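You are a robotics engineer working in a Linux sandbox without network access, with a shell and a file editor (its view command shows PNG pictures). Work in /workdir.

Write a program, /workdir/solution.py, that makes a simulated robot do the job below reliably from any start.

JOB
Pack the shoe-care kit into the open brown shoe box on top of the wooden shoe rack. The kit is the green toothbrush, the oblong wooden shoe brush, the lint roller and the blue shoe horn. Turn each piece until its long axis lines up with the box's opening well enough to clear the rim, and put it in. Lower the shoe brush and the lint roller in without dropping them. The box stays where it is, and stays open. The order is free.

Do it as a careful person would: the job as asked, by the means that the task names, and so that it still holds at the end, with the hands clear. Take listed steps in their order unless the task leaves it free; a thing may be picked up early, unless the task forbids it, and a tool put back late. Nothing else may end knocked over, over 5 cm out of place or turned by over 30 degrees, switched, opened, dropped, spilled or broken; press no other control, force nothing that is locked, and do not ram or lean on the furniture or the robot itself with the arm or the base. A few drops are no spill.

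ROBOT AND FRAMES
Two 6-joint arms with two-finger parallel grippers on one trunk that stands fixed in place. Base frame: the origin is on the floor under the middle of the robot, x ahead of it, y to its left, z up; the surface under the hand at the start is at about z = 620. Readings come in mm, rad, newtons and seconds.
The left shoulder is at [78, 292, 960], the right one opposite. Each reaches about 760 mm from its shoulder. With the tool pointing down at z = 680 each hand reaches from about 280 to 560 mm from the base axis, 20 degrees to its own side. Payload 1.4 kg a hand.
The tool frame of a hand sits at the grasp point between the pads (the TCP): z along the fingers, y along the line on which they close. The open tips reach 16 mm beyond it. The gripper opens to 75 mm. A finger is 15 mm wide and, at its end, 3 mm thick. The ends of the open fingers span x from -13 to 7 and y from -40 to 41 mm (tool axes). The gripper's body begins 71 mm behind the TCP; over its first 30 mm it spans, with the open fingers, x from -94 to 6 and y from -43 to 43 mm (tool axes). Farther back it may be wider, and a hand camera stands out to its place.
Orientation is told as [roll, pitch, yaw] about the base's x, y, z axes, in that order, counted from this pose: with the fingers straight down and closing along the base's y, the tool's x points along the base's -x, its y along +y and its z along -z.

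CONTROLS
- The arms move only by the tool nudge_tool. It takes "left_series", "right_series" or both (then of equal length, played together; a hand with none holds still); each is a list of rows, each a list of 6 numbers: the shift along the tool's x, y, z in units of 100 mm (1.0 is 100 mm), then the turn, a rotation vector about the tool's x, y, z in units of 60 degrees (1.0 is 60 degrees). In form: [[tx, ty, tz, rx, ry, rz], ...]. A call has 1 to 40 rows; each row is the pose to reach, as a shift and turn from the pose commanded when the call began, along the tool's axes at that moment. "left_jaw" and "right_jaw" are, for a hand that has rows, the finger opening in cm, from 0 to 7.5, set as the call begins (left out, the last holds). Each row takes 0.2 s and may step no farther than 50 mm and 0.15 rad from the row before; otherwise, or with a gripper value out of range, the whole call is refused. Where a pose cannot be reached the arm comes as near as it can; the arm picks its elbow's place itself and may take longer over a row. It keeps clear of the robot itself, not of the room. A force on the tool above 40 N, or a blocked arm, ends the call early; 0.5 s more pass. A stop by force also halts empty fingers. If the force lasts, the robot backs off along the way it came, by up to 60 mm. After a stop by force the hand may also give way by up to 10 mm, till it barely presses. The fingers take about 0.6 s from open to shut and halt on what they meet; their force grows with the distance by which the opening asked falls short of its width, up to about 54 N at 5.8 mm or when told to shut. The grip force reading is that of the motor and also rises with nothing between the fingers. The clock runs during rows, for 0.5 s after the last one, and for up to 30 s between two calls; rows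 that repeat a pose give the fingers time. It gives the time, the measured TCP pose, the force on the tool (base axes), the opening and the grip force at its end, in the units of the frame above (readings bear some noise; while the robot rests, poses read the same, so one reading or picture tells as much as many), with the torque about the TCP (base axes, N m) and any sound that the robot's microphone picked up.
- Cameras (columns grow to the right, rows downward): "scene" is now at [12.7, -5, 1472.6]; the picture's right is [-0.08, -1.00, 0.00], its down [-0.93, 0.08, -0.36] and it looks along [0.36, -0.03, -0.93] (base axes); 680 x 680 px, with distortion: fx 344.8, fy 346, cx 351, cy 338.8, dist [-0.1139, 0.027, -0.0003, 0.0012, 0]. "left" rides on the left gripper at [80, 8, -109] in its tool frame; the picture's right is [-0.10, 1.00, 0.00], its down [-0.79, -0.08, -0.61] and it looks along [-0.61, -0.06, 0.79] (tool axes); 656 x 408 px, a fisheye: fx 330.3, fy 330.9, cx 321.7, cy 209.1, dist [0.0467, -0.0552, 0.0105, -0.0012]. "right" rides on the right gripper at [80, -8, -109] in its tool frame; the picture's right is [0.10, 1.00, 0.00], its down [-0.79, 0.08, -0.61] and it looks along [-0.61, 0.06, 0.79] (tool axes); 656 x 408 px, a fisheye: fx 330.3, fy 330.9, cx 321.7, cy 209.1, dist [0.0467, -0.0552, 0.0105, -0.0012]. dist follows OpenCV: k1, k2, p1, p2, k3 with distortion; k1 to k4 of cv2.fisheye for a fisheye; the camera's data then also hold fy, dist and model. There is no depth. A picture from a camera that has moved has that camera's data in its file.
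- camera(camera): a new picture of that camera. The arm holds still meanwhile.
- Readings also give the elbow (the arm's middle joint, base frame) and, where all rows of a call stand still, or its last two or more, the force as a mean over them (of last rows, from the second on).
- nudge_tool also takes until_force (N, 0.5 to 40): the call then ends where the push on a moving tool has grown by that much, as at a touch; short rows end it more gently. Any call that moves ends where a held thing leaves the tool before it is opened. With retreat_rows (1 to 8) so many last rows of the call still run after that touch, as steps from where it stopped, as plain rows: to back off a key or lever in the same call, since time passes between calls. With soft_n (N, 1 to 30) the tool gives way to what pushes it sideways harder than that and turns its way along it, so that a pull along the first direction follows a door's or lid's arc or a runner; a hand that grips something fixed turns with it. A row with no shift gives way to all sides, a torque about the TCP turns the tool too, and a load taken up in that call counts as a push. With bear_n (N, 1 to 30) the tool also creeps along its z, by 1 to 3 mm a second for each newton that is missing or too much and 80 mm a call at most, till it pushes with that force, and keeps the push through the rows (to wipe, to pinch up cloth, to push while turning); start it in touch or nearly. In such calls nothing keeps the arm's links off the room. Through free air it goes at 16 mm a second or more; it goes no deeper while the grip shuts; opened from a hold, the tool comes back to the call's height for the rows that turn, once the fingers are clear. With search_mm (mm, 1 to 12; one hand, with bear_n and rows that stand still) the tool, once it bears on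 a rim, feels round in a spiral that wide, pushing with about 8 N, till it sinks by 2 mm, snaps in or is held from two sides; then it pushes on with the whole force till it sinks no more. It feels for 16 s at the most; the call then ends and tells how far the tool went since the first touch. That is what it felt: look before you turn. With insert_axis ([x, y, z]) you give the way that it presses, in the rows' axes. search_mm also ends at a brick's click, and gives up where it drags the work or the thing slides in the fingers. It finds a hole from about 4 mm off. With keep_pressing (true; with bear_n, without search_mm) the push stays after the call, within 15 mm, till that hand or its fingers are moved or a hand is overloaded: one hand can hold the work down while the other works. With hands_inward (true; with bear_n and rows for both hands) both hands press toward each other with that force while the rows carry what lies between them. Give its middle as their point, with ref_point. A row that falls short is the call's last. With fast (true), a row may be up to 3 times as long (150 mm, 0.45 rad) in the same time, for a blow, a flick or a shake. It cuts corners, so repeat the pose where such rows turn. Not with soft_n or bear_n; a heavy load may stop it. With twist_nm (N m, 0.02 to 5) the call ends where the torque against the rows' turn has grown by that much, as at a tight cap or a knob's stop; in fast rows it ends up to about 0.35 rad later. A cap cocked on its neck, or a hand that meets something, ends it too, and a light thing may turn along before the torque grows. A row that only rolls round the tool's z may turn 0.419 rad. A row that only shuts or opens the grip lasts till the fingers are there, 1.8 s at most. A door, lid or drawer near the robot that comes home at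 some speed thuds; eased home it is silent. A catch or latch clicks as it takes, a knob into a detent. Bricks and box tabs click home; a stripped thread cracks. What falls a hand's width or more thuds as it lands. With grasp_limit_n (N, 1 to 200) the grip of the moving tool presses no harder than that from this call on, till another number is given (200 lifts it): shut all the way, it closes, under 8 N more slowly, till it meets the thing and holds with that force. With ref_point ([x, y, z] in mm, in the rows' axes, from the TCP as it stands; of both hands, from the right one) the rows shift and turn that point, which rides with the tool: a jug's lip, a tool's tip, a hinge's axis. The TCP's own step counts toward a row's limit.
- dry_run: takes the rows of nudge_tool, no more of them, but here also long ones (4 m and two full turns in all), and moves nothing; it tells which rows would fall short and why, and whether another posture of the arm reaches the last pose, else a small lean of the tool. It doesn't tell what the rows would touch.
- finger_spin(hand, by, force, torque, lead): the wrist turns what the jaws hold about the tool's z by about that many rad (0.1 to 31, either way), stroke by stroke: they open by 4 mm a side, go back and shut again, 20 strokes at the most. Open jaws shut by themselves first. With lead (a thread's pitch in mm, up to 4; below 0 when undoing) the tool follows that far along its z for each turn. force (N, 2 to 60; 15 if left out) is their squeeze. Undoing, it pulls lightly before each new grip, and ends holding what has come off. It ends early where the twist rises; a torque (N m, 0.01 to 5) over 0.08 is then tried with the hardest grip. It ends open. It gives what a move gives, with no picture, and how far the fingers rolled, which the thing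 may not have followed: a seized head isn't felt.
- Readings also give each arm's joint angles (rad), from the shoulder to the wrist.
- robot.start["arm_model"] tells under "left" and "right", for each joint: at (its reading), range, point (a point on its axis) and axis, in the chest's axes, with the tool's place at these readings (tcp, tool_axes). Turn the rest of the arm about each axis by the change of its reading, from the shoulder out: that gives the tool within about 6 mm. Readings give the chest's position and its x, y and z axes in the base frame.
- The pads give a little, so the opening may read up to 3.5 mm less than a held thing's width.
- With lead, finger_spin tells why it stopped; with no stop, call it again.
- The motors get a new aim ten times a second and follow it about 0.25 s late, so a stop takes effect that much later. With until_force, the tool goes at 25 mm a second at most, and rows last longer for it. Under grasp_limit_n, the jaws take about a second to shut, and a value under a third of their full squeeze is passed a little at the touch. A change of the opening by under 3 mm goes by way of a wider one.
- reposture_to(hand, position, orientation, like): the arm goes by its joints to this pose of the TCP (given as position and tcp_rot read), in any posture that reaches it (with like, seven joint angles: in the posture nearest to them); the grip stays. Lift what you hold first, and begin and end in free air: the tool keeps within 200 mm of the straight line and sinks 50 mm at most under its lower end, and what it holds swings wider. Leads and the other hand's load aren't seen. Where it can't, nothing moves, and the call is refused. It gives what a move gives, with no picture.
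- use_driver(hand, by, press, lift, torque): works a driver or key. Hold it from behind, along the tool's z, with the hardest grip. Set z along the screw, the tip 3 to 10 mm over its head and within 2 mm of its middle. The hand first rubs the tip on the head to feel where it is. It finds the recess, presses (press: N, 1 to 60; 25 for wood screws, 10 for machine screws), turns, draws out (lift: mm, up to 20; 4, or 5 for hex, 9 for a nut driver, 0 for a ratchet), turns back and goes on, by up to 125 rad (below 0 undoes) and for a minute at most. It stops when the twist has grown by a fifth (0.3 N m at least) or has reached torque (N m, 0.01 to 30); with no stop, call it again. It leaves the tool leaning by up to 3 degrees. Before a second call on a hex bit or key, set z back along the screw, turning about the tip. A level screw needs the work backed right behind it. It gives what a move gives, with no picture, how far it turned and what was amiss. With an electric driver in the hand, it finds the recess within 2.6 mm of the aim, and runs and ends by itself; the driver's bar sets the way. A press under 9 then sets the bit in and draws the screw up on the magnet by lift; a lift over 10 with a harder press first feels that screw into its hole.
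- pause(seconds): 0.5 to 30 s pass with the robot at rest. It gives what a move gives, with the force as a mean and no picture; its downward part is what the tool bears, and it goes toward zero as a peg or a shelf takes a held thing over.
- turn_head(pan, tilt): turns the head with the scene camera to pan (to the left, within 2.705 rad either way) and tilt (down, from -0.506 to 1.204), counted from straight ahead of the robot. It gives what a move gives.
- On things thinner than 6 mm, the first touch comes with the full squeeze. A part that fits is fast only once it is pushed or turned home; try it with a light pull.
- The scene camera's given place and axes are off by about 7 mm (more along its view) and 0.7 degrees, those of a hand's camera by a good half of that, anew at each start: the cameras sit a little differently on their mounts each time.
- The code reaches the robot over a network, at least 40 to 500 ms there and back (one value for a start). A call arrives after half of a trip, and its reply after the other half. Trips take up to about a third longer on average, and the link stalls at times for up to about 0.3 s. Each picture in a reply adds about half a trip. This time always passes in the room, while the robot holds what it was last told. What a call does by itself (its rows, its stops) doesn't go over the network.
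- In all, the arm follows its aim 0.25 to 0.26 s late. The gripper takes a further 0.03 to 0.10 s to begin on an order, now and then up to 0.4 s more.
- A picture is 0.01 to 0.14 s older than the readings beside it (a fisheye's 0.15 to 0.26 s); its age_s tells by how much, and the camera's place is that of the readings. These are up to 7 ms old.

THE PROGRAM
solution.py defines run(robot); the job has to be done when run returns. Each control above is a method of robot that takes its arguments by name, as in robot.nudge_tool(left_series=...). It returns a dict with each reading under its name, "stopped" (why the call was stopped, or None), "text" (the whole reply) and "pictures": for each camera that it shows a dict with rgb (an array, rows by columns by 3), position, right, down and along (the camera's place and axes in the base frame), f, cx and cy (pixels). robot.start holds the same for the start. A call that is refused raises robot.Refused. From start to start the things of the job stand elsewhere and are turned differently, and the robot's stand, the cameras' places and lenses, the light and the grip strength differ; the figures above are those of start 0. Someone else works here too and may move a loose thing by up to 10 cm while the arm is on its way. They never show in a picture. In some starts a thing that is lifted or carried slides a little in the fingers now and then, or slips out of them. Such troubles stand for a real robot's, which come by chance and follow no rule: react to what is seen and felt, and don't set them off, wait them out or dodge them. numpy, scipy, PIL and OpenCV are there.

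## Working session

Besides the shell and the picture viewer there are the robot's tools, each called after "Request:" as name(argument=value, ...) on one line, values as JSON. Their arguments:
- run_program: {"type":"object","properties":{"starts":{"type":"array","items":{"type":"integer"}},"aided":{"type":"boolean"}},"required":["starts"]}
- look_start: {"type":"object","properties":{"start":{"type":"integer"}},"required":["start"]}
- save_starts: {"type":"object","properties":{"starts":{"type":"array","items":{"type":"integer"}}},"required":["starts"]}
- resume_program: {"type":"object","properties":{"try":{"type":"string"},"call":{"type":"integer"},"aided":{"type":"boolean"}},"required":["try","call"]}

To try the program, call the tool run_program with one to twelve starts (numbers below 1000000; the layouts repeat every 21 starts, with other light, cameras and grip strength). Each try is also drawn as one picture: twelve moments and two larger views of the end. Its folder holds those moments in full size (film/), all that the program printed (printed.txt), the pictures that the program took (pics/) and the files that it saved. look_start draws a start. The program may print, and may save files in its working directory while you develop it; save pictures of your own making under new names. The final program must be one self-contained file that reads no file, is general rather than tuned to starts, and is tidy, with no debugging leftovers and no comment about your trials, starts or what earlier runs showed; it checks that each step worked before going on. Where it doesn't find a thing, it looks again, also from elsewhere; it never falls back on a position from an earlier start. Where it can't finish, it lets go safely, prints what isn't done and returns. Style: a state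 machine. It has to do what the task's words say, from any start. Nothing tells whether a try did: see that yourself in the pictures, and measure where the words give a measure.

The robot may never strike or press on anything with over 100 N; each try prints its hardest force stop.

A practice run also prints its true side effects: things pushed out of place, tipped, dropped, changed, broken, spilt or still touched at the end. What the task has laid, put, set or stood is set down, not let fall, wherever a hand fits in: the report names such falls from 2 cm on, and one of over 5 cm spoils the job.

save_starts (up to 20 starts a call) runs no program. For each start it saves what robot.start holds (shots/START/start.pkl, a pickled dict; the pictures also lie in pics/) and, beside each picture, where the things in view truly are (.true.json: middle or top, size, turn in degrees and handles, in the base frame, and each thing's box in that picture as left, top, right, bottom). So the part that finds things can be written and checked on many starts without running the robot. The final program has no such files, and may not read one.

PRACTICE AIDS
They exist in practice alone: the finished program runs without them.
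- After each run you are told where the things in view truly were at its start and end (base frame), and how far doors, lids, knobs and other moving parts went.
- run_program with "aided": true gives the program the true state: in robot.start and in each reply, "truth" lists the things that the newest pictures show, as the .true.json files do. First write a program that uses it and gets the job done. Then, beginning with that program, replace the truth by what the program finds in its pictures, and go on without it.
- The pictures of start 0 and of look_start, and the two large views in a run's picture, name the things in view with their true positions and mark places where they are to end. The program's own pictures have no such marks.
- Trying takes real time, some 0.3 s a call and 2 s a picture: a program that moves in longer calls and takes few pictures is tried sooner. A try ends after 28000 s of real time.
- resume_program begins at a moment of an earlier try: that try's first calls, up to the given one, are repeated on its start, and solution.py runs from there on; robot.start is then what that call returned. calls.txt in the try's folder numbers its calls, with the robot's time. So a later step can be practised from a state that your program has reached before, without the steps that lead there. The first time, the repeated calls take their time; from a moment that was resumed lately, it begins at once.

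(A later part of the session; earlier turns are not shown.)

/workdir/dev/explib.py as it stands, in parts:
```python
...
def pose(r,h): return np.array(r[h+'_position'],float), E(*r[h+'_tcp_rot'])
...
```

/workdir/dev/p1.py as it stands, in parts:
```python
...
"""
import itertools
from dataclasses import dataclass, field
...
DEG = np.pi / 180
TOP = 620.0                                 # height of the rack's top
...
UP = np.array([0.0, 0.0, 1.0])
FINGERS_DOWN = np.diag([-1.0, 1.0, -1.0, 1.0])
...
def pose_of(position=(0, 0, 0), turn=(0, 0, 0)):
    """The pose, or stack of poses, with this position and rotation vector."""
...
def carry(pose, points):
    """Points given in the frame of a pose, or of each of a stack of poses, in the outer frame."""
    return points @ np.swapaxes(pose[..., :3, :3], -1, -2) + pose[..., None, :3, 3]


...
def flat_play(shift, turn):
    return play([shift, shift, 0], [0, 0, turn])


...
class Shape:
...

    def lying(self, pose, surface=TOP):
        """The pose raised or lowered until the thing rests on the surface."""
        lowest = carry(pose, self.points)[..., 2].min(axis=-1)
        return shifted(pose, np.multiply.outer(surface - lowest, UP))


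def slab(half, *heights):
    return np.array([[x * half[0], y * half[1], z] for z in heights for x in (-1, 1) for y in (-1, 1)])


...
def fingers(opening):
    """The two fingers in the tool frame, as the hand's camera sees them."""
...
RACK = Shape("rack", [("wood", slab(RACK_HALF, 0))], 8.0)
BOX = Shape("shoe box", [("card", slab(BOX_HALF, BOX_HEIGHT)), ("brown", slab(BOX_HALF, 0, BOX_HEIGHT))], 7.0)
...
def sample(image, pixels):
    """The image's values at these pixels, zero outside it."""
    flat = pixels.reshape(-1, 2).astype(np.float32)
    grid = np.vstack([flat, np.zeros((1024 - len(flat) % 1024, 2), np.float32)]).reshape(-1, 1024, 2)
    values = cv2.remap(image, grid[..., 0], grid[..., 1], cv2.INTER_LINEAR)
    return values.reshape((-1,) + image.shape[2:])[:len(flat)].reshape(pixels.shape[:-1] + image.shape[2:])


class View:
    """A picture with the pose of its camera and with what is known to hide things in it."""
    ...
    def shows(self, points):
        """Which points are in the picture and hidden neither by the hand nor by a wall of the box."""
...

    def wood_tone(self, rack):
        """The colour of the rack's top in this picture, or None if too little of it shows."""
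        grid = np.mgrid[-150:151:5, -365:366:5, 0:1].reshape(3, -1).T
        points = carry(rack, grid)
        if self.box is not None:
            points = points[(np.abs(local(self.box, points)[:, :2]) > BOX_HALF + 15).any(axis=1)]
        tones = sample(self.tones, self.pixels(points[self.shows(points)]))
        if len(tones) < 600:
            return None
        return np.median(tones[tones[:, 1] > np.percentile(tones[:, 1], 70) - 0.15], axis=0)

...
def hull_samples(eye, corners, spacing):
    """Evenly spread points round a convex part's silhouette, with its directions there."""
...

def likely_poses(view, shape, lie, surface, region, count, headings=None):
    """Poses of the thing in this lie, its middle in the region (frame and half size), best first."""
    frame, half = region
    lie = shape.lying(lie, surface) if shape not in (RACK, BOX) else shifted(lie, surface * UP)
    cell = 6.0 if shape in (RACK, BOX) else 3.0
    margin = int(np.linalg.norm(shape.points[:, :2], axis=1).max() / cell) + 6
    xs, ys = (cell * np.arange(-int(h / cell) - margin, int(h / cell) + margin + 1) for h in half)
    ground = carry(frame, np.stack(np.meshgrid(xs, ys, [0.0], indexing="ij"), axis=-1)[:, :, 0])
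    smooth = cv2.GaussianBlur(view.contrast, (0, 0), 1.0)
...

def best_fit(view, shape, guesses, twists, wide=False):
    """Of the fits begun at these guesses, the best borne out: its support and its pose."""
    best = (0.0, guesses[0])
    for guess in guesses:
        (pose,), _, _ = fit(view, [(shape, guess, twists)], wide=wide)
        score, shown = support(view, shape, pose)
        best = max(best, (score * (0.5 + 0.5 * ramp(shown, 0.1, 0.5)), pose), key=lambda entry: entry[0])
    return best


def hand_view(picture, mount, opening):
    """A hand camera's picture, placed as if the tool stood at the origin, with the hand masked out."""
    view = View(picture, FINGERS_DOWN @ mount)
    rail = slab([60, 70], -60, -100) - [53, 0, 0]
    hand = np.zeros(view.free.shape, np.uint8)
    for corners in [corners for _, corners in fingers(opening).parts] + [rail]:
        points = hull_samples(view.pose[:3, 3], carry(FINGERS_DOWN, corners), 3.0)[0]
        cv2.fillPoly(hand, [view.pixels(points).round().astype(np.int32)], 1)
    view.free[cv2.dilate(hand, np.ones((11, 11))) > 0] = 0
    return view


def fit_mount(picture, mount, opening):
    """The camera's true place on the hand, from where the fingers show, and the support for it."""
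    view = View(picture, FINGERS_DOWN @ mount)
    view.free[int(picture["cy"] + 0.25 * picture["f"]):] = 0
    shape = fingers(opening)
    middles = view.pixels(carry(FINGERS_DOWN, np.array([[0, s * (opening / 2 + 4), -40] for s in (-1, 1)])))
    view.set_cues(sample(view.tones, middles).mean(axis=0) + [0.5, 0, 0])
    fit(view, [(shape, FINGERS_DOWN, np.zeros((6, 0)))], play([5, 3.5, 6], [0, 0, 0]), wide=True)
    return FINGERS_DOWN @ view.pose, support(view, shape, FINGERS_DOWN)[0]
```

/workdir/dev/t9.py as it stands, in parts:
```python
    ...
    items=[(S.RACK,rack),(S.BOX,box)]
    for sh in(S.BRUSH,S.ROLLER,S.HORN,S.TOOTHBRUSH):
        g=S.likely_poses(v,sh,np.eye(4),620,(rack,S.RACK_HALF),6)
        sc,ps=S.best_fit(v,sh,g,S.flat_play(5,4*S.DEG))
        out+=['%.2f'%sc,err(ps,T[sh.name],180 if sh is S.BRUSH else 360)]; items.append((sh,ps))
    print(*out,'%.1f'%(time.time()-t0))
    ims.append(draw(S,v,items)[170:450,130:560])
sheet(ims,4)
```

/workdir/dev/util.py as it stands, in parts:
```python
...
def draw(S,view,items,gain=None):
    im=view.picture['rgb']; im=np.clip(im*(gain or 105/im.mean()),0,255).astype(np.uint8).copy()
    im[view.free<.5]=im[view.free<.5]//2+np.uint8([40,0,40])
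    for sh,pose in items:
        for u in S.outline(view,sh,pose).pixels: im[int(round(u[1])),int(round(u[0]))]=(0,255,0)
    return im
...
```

View /tmp/a.png

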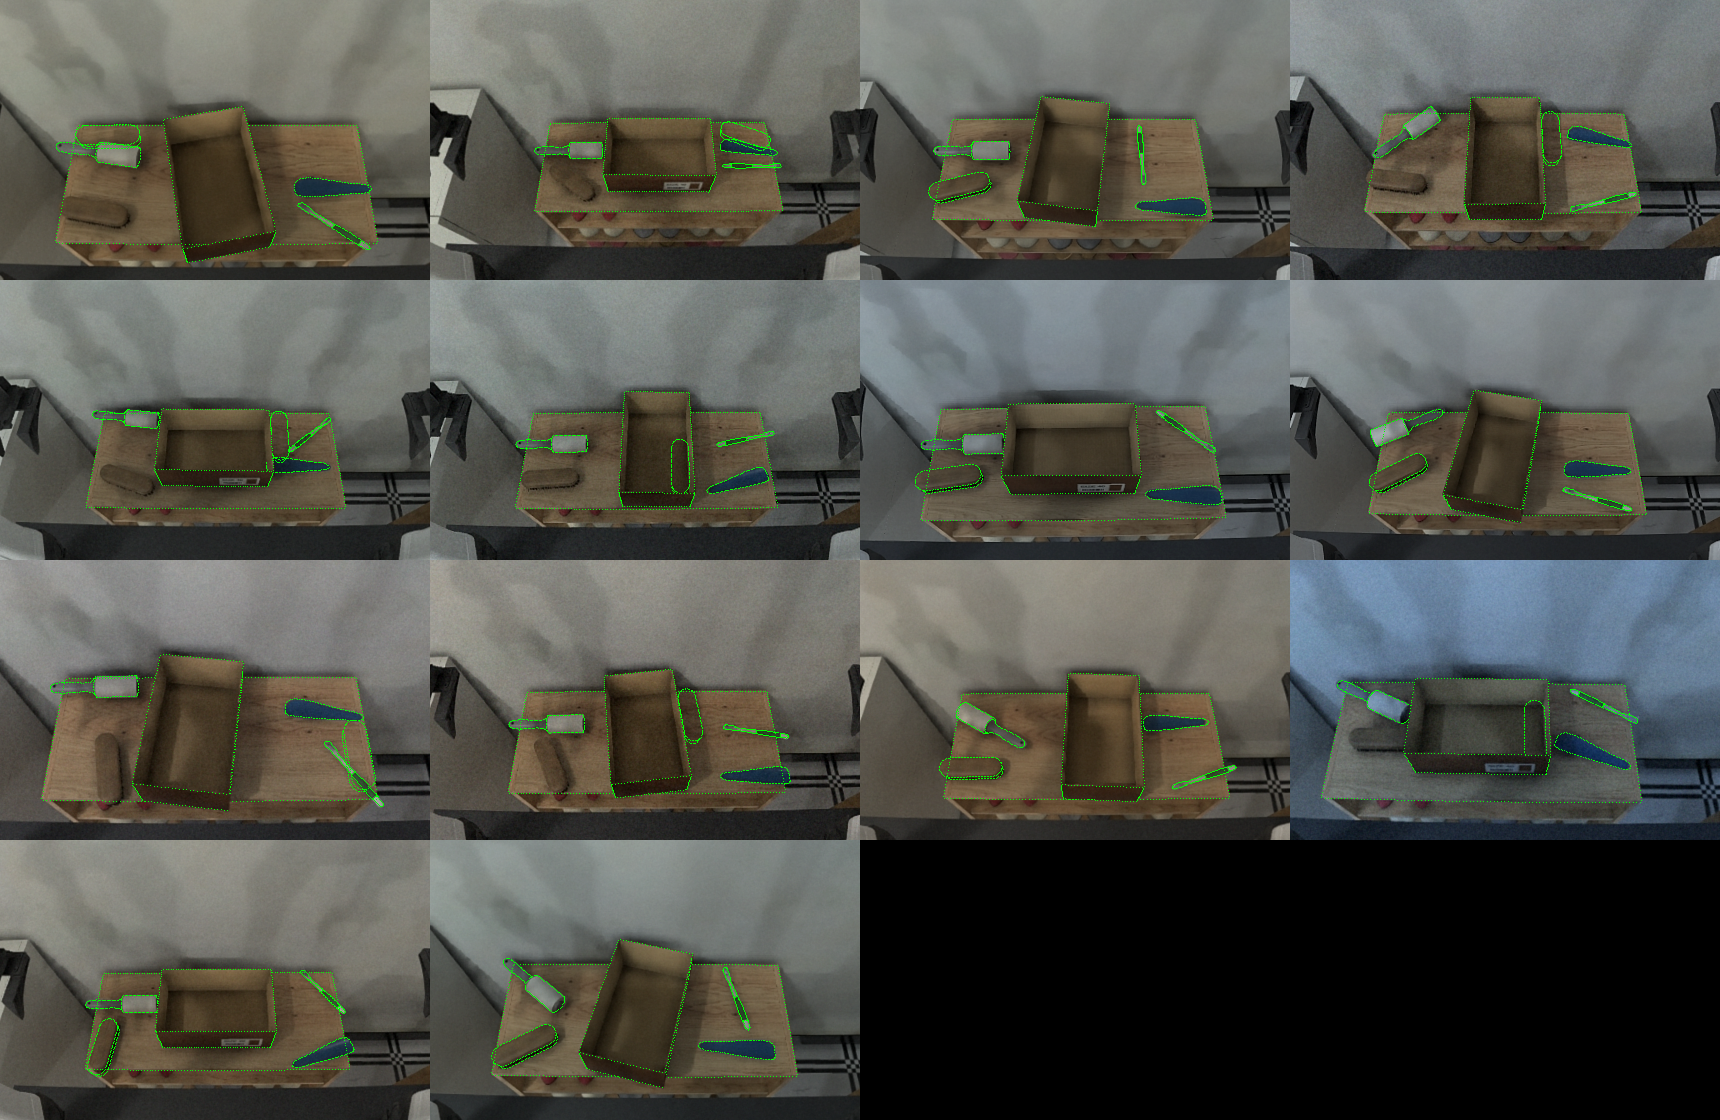

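```bash
cd /workdir/dev; python - <<'EOF'
s=open('p1.py').read()
a=s.index('def likely_poses'); b=s.index('def best_fit')
s=s[:a]+'''def edge_field(image):
    """The strength and direction of the edges in an image, as a vector at twice their angle."""
    dx, dy = (cv2.Sobel(image, -1, k, 1 - k).reshape(image.shape[:2] + (-1,)) for k in (1, 0))
    return np.dstack([(dx * dx - dy * dy).sum(axis=2), 2 * (dx * dy).sum(axis=2)])


def likely_poses(view, shape, lie, surface, region, count, headings=None):
    """Poses of the thing in this lie, its middle in the region (frame and half size), best first.

    The picture is laid flat at the height of each colour of the thing and matched with its plan.
    """
    frame, half = region
    lie = shape.lying(lie, surface)
    cell = 6.0 if shape in (RACK, BOX) else 3.0
    margin = int(np.linalg.norm(shape.points[:, :2], axis=1).max() / cell) + 6
    xs, ys = (cell * np.arange(-int(h / cell) - margin, int(h / cell) + margin + 1) for h in half)
    ground = carry(frame, np.stack(np.meshgrid(xs, ys, [0.0], indexing="ij"), axis=-1)[:, :, 0])
    layers = []
    for cue in dict.fromkeys(cue for cue, _ in shape.parts):
        parts = [carry(lie, corners) for colour, corners in shape.parts if colour == cue]
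        ground[..., 2] = np.vstack(parts)[:, 2].mean()
        pixels, shown = view.pixels(ground), view.shows(ground)
        colour = sample(view.cues[cue], pixels) * shown
        if not layers:
            edges = cv2.GaussianBlur(edge_field(sample(view.contrast, pixels)), (0, 0), 0.8)
            edges *= shown[..., None] / (np.linalg.norm(edges, axis=2, keepdims=True) + 0.06)
        layers.append((parts, colour))

    headings = np.arange(0, 360, 7.5) * DEG if headings is None else headings
    merits = []
    for angle in headings:
        merit, turn = 0, pose_of(turn=angle * UP)
        for number, (parts, colour) in enumerate(layers):
            body = np.zeros((2 * margin + 1,) * 2, np.uint8)
            for corners in parts:
                cells = (carry(turn, corners)[:, 1::-1] / cell + margin) * 8
                cv2.fillConvexPoly(body, cv2.convexHull(cells.round().astype(np.int32)), 1, shift=3)
            halo = cv2.dilate(body, np.ones((9, 9))) - cv2.dilate(body, np.ones((3, 3)))
            plan = np.float32(body / body.sum() - 0.7 * halo / halo.sum())
            merit += cv2.filter2D(colour, -1, plan) * (0.5 if number else 1.0)
            if number == 0:
                border = edge_field(cv2.GaussianBlur(np.float32(body), (0, 0), 0.8))
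                border /= np.linalg.norm(border, axis=2).sum()
                merit += 1.5 * sum(cv2.filter2D(edges[..., k], -1, border[..., k]) for k in (0, 1))
        merits.append(merit[margin:-margin, margin:-margin])
    merits = np.array(merits)

    poses = []
    for _ in range(count):
        k, i, j = np.unravel_index(merits.argmax(), merits.shape)
        poses.append(frame @ pose_of([xs[i + margin], ys[j + margin], -frame[2, 3]], headings[k] * UP) @ lie)
        alike = np.cos(headings - headings[k]) > np.cos(20 * DEG)
        merits[alike, max(i - 5, 0):i + 6, max(j - 5, 0):j + 6] = -np.inf
    return poses


'''+s[b:]
s=s.replace('''    def wood_tone(self, rack):''','''    def without(self, things, margin=3):
        """A copy of the view in which these parts, each a set of corner points, are masked out."""
        hidden = np.zeros(self.free.shape, np.uint8)
        for corners in things:
            points = hull_samples(self.pose[:3, 3], corners, 3.0)[0]
            cv2.fillPoly(hidden, [self.pixels(points).round().astype(np.int32)], 1)
        view = copy.copy(self)
        view.free = self.free * (cv2.dilate(hidden, np.ones((2 * margin + 1,) * 2)) == 0)
        return view

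    def wood_tone(self, rack):''')
s=s.replace('import itertools','import copy\nimport itertools')
a=s.index('def hand_view'); b=s.index('def fit_mount')
s=s[:a]+'''def hand_view(picture, mount, opening):
    """A hand camera's picture, placed as if the tool stood at the origin, with the hand masked out."""
    rail = slab([60, 70], -60, -100) - [53, 0, 0]
    hand = fingers(opening).placed(FINGERS_DOWN) + [carry(FINGERS_DOWN, rail)]
    return View(picture, FINGERS_DOWN @ mount).without(hand, 5)


'''+s[b:]
s=s.replace('''    def lying(self, pose, surface=TOP):''','''    def placed(self, pose):
        return [carry(pose, corners) for _, corners in self.parts]

    def lying(self, pose, surface=TOP):''')
open('p1.py','w').write(s)
s=open('t9.py').read()
s=s.replace("for sh in(S.BRUSH,S.ROLLER,S.HORN,S.TOOTHBRUSH):","v=v.without(S.BOX.placed(box),2)\n    for sh in(S.ROLLER,S.HORN,S.TOOTHBRUSH,S.BRUSH):")
s=s.replace("items.append((sh,ps))","items.append((sh,ps)); ims0=draw(S,v,items); v=v.without(sh.placed(ps),2)\n    out.append([round(S.best_fit(v,sh,[x],S.flat_play(5,4*S.DEG))[0],2) for x in S.likely_poses(v,sh,np.eye(4),620,(rack,S.RACK_HALF),3)])")
s=s.replace("draw(S,v,items)[170","ims0[170")
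open('t9.py','w').write(s)
EOF
python t9.py
```

```text
start1 0.71 [427.  14.] 0.75 [-3 -5  0] 0.80 [-1 -1  0] 0.94 [-3 -8  0] 0.85 [-4 -5  1] 0.65 [ 0 -5  0] [np.float64(0.61), np.float64(0.61), np.float64(0.54)] 3.9
start10 0.69 [479. -23.] 0.69 [-3  7  0] 0.85 [   2 -106 -179] 0.93 [-1  2  1] 0.84 [-2  7 -1] 0.51 [184  25  37] [np.float64(0.47), np.float64(0.47), np.float64(0.5)] 4.0
start11 0.75 [475.  24.] 0.71 [-4  4  0] 0.86 [-2 10  0] 0.93 [-3  7  1] 0.87 [-4  5 -1] 0.77 [-2  5  0] [np.float64(0.45), np.float64(0.45), np.float64(0.42)] 3.9
start12 0.69 [483.  25.] 0.75 [3 4 0] 0.82 [6 5 2] 0.93 [ 4  2 -2] 0.86 [2 5 1] 0.77 [5 7 0] [np.float64(0.54), np.float64(0.54), np.float64(0.53)] 4.1
start3 0.64 [433.  18.] 0.67 [ 4 -1 -1] 0.86 [  -7 -113  179] 0.93 [ 4 10  0] 0.84 [ 4 -3  0] 0.57 [ 8 -1  3] [np.float64(0.48), np.float64(0.48), np.float64(0.46)] 3.9
start5 0.77 [436.  17.] 0.73 [5 0 0] 0.86 [6 2 1] 0.92 [6 2 0] 0.82 [7 0 1] 0.72 [ 8 -4  0] [np.float64(0.43), np.float64(0.43), np.float64(0.43)] 3.7
start6 0.67 [424.  24.] 0.71 [-4  4  0] 0.84 [-6  9  1] 0.93 [-1  5  2] 0.86 [-2  4 -1] 0.77 [-7  2  1] [np.float64(0.4), np.float64(0.4), np.float64(0.41)] 3.8
start7 0.73 [424.  11.] 0.73 [-6 -9  0] 0.83 [-5 -6 -1] 0.94 [ -5 -11   0] 0.87 [ -7 -10   1] 0.81 [-4 -7  0] [np.float64(0.42), np.float64(0.42), np.float64(0.38)] 3.9
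start8 0.59 [432.  32.] 0.68 [ 4 10  0] 0.85 [ 4 17  1] 0.93 [4 9 0] 0.86 [ 4 11  2] 0.78 [ 3 12 -1] [np.float64(0.47), np.float64(0.47), np.float64(0.44)] 3.8
start9 0.75 [427.  14.] 0.76 [-2 -4  1] 0.86 [-3 -1  1] 0.93 [ 1 -5  1] 0.86 [ 0 -6  2] 0.69 [-5 -4  0] [np.float64(0.42), np.float64(0.42), np.float64(0.39)] 3.7
start0 0.73 [423. -15.] 0.73 [-7 12  0] 0.79 [-4 16  0] 0.91 [-6 13 -1] 0.85 [-7 14  0] 0.67 [-4 15  1] [np.float64(0.44), np.float64(0.44), np.float64(0.43)] 3.9
start16 0.62 [430.  71.] 0.67 [ 1  1 -1] 0.79 [6 5 0] 0.92 [-2 -3 -1] 0.84 [-2  0 -2] 0.75 [4 4 0] [np.float64(0.39), np.float64(0.39), np.float64(0.38)] 3.8
start2 0.70 [430.  14.] 0.69 [ 0 -5  0] 0.84 [ 0 -1  0] 0.92 [ 1 -6  1] 0.82 [ 3 -6  1] 0.80 [-3 -4  0] [np.float64(0.38), np.float64(0.38), np.float64(0.4)] 3.9
start4 0.75 [435.  17.] 0.74 [ 5 -1  0] 0.74 [10  2 -1] 0.94 [ 5 -1  0] 0.86 [ 4 -4  0] 0.81 [ 7 -1  0] [np.float64(0.42), np.float64(0.42), np.float64(0.41)] 4.0
```

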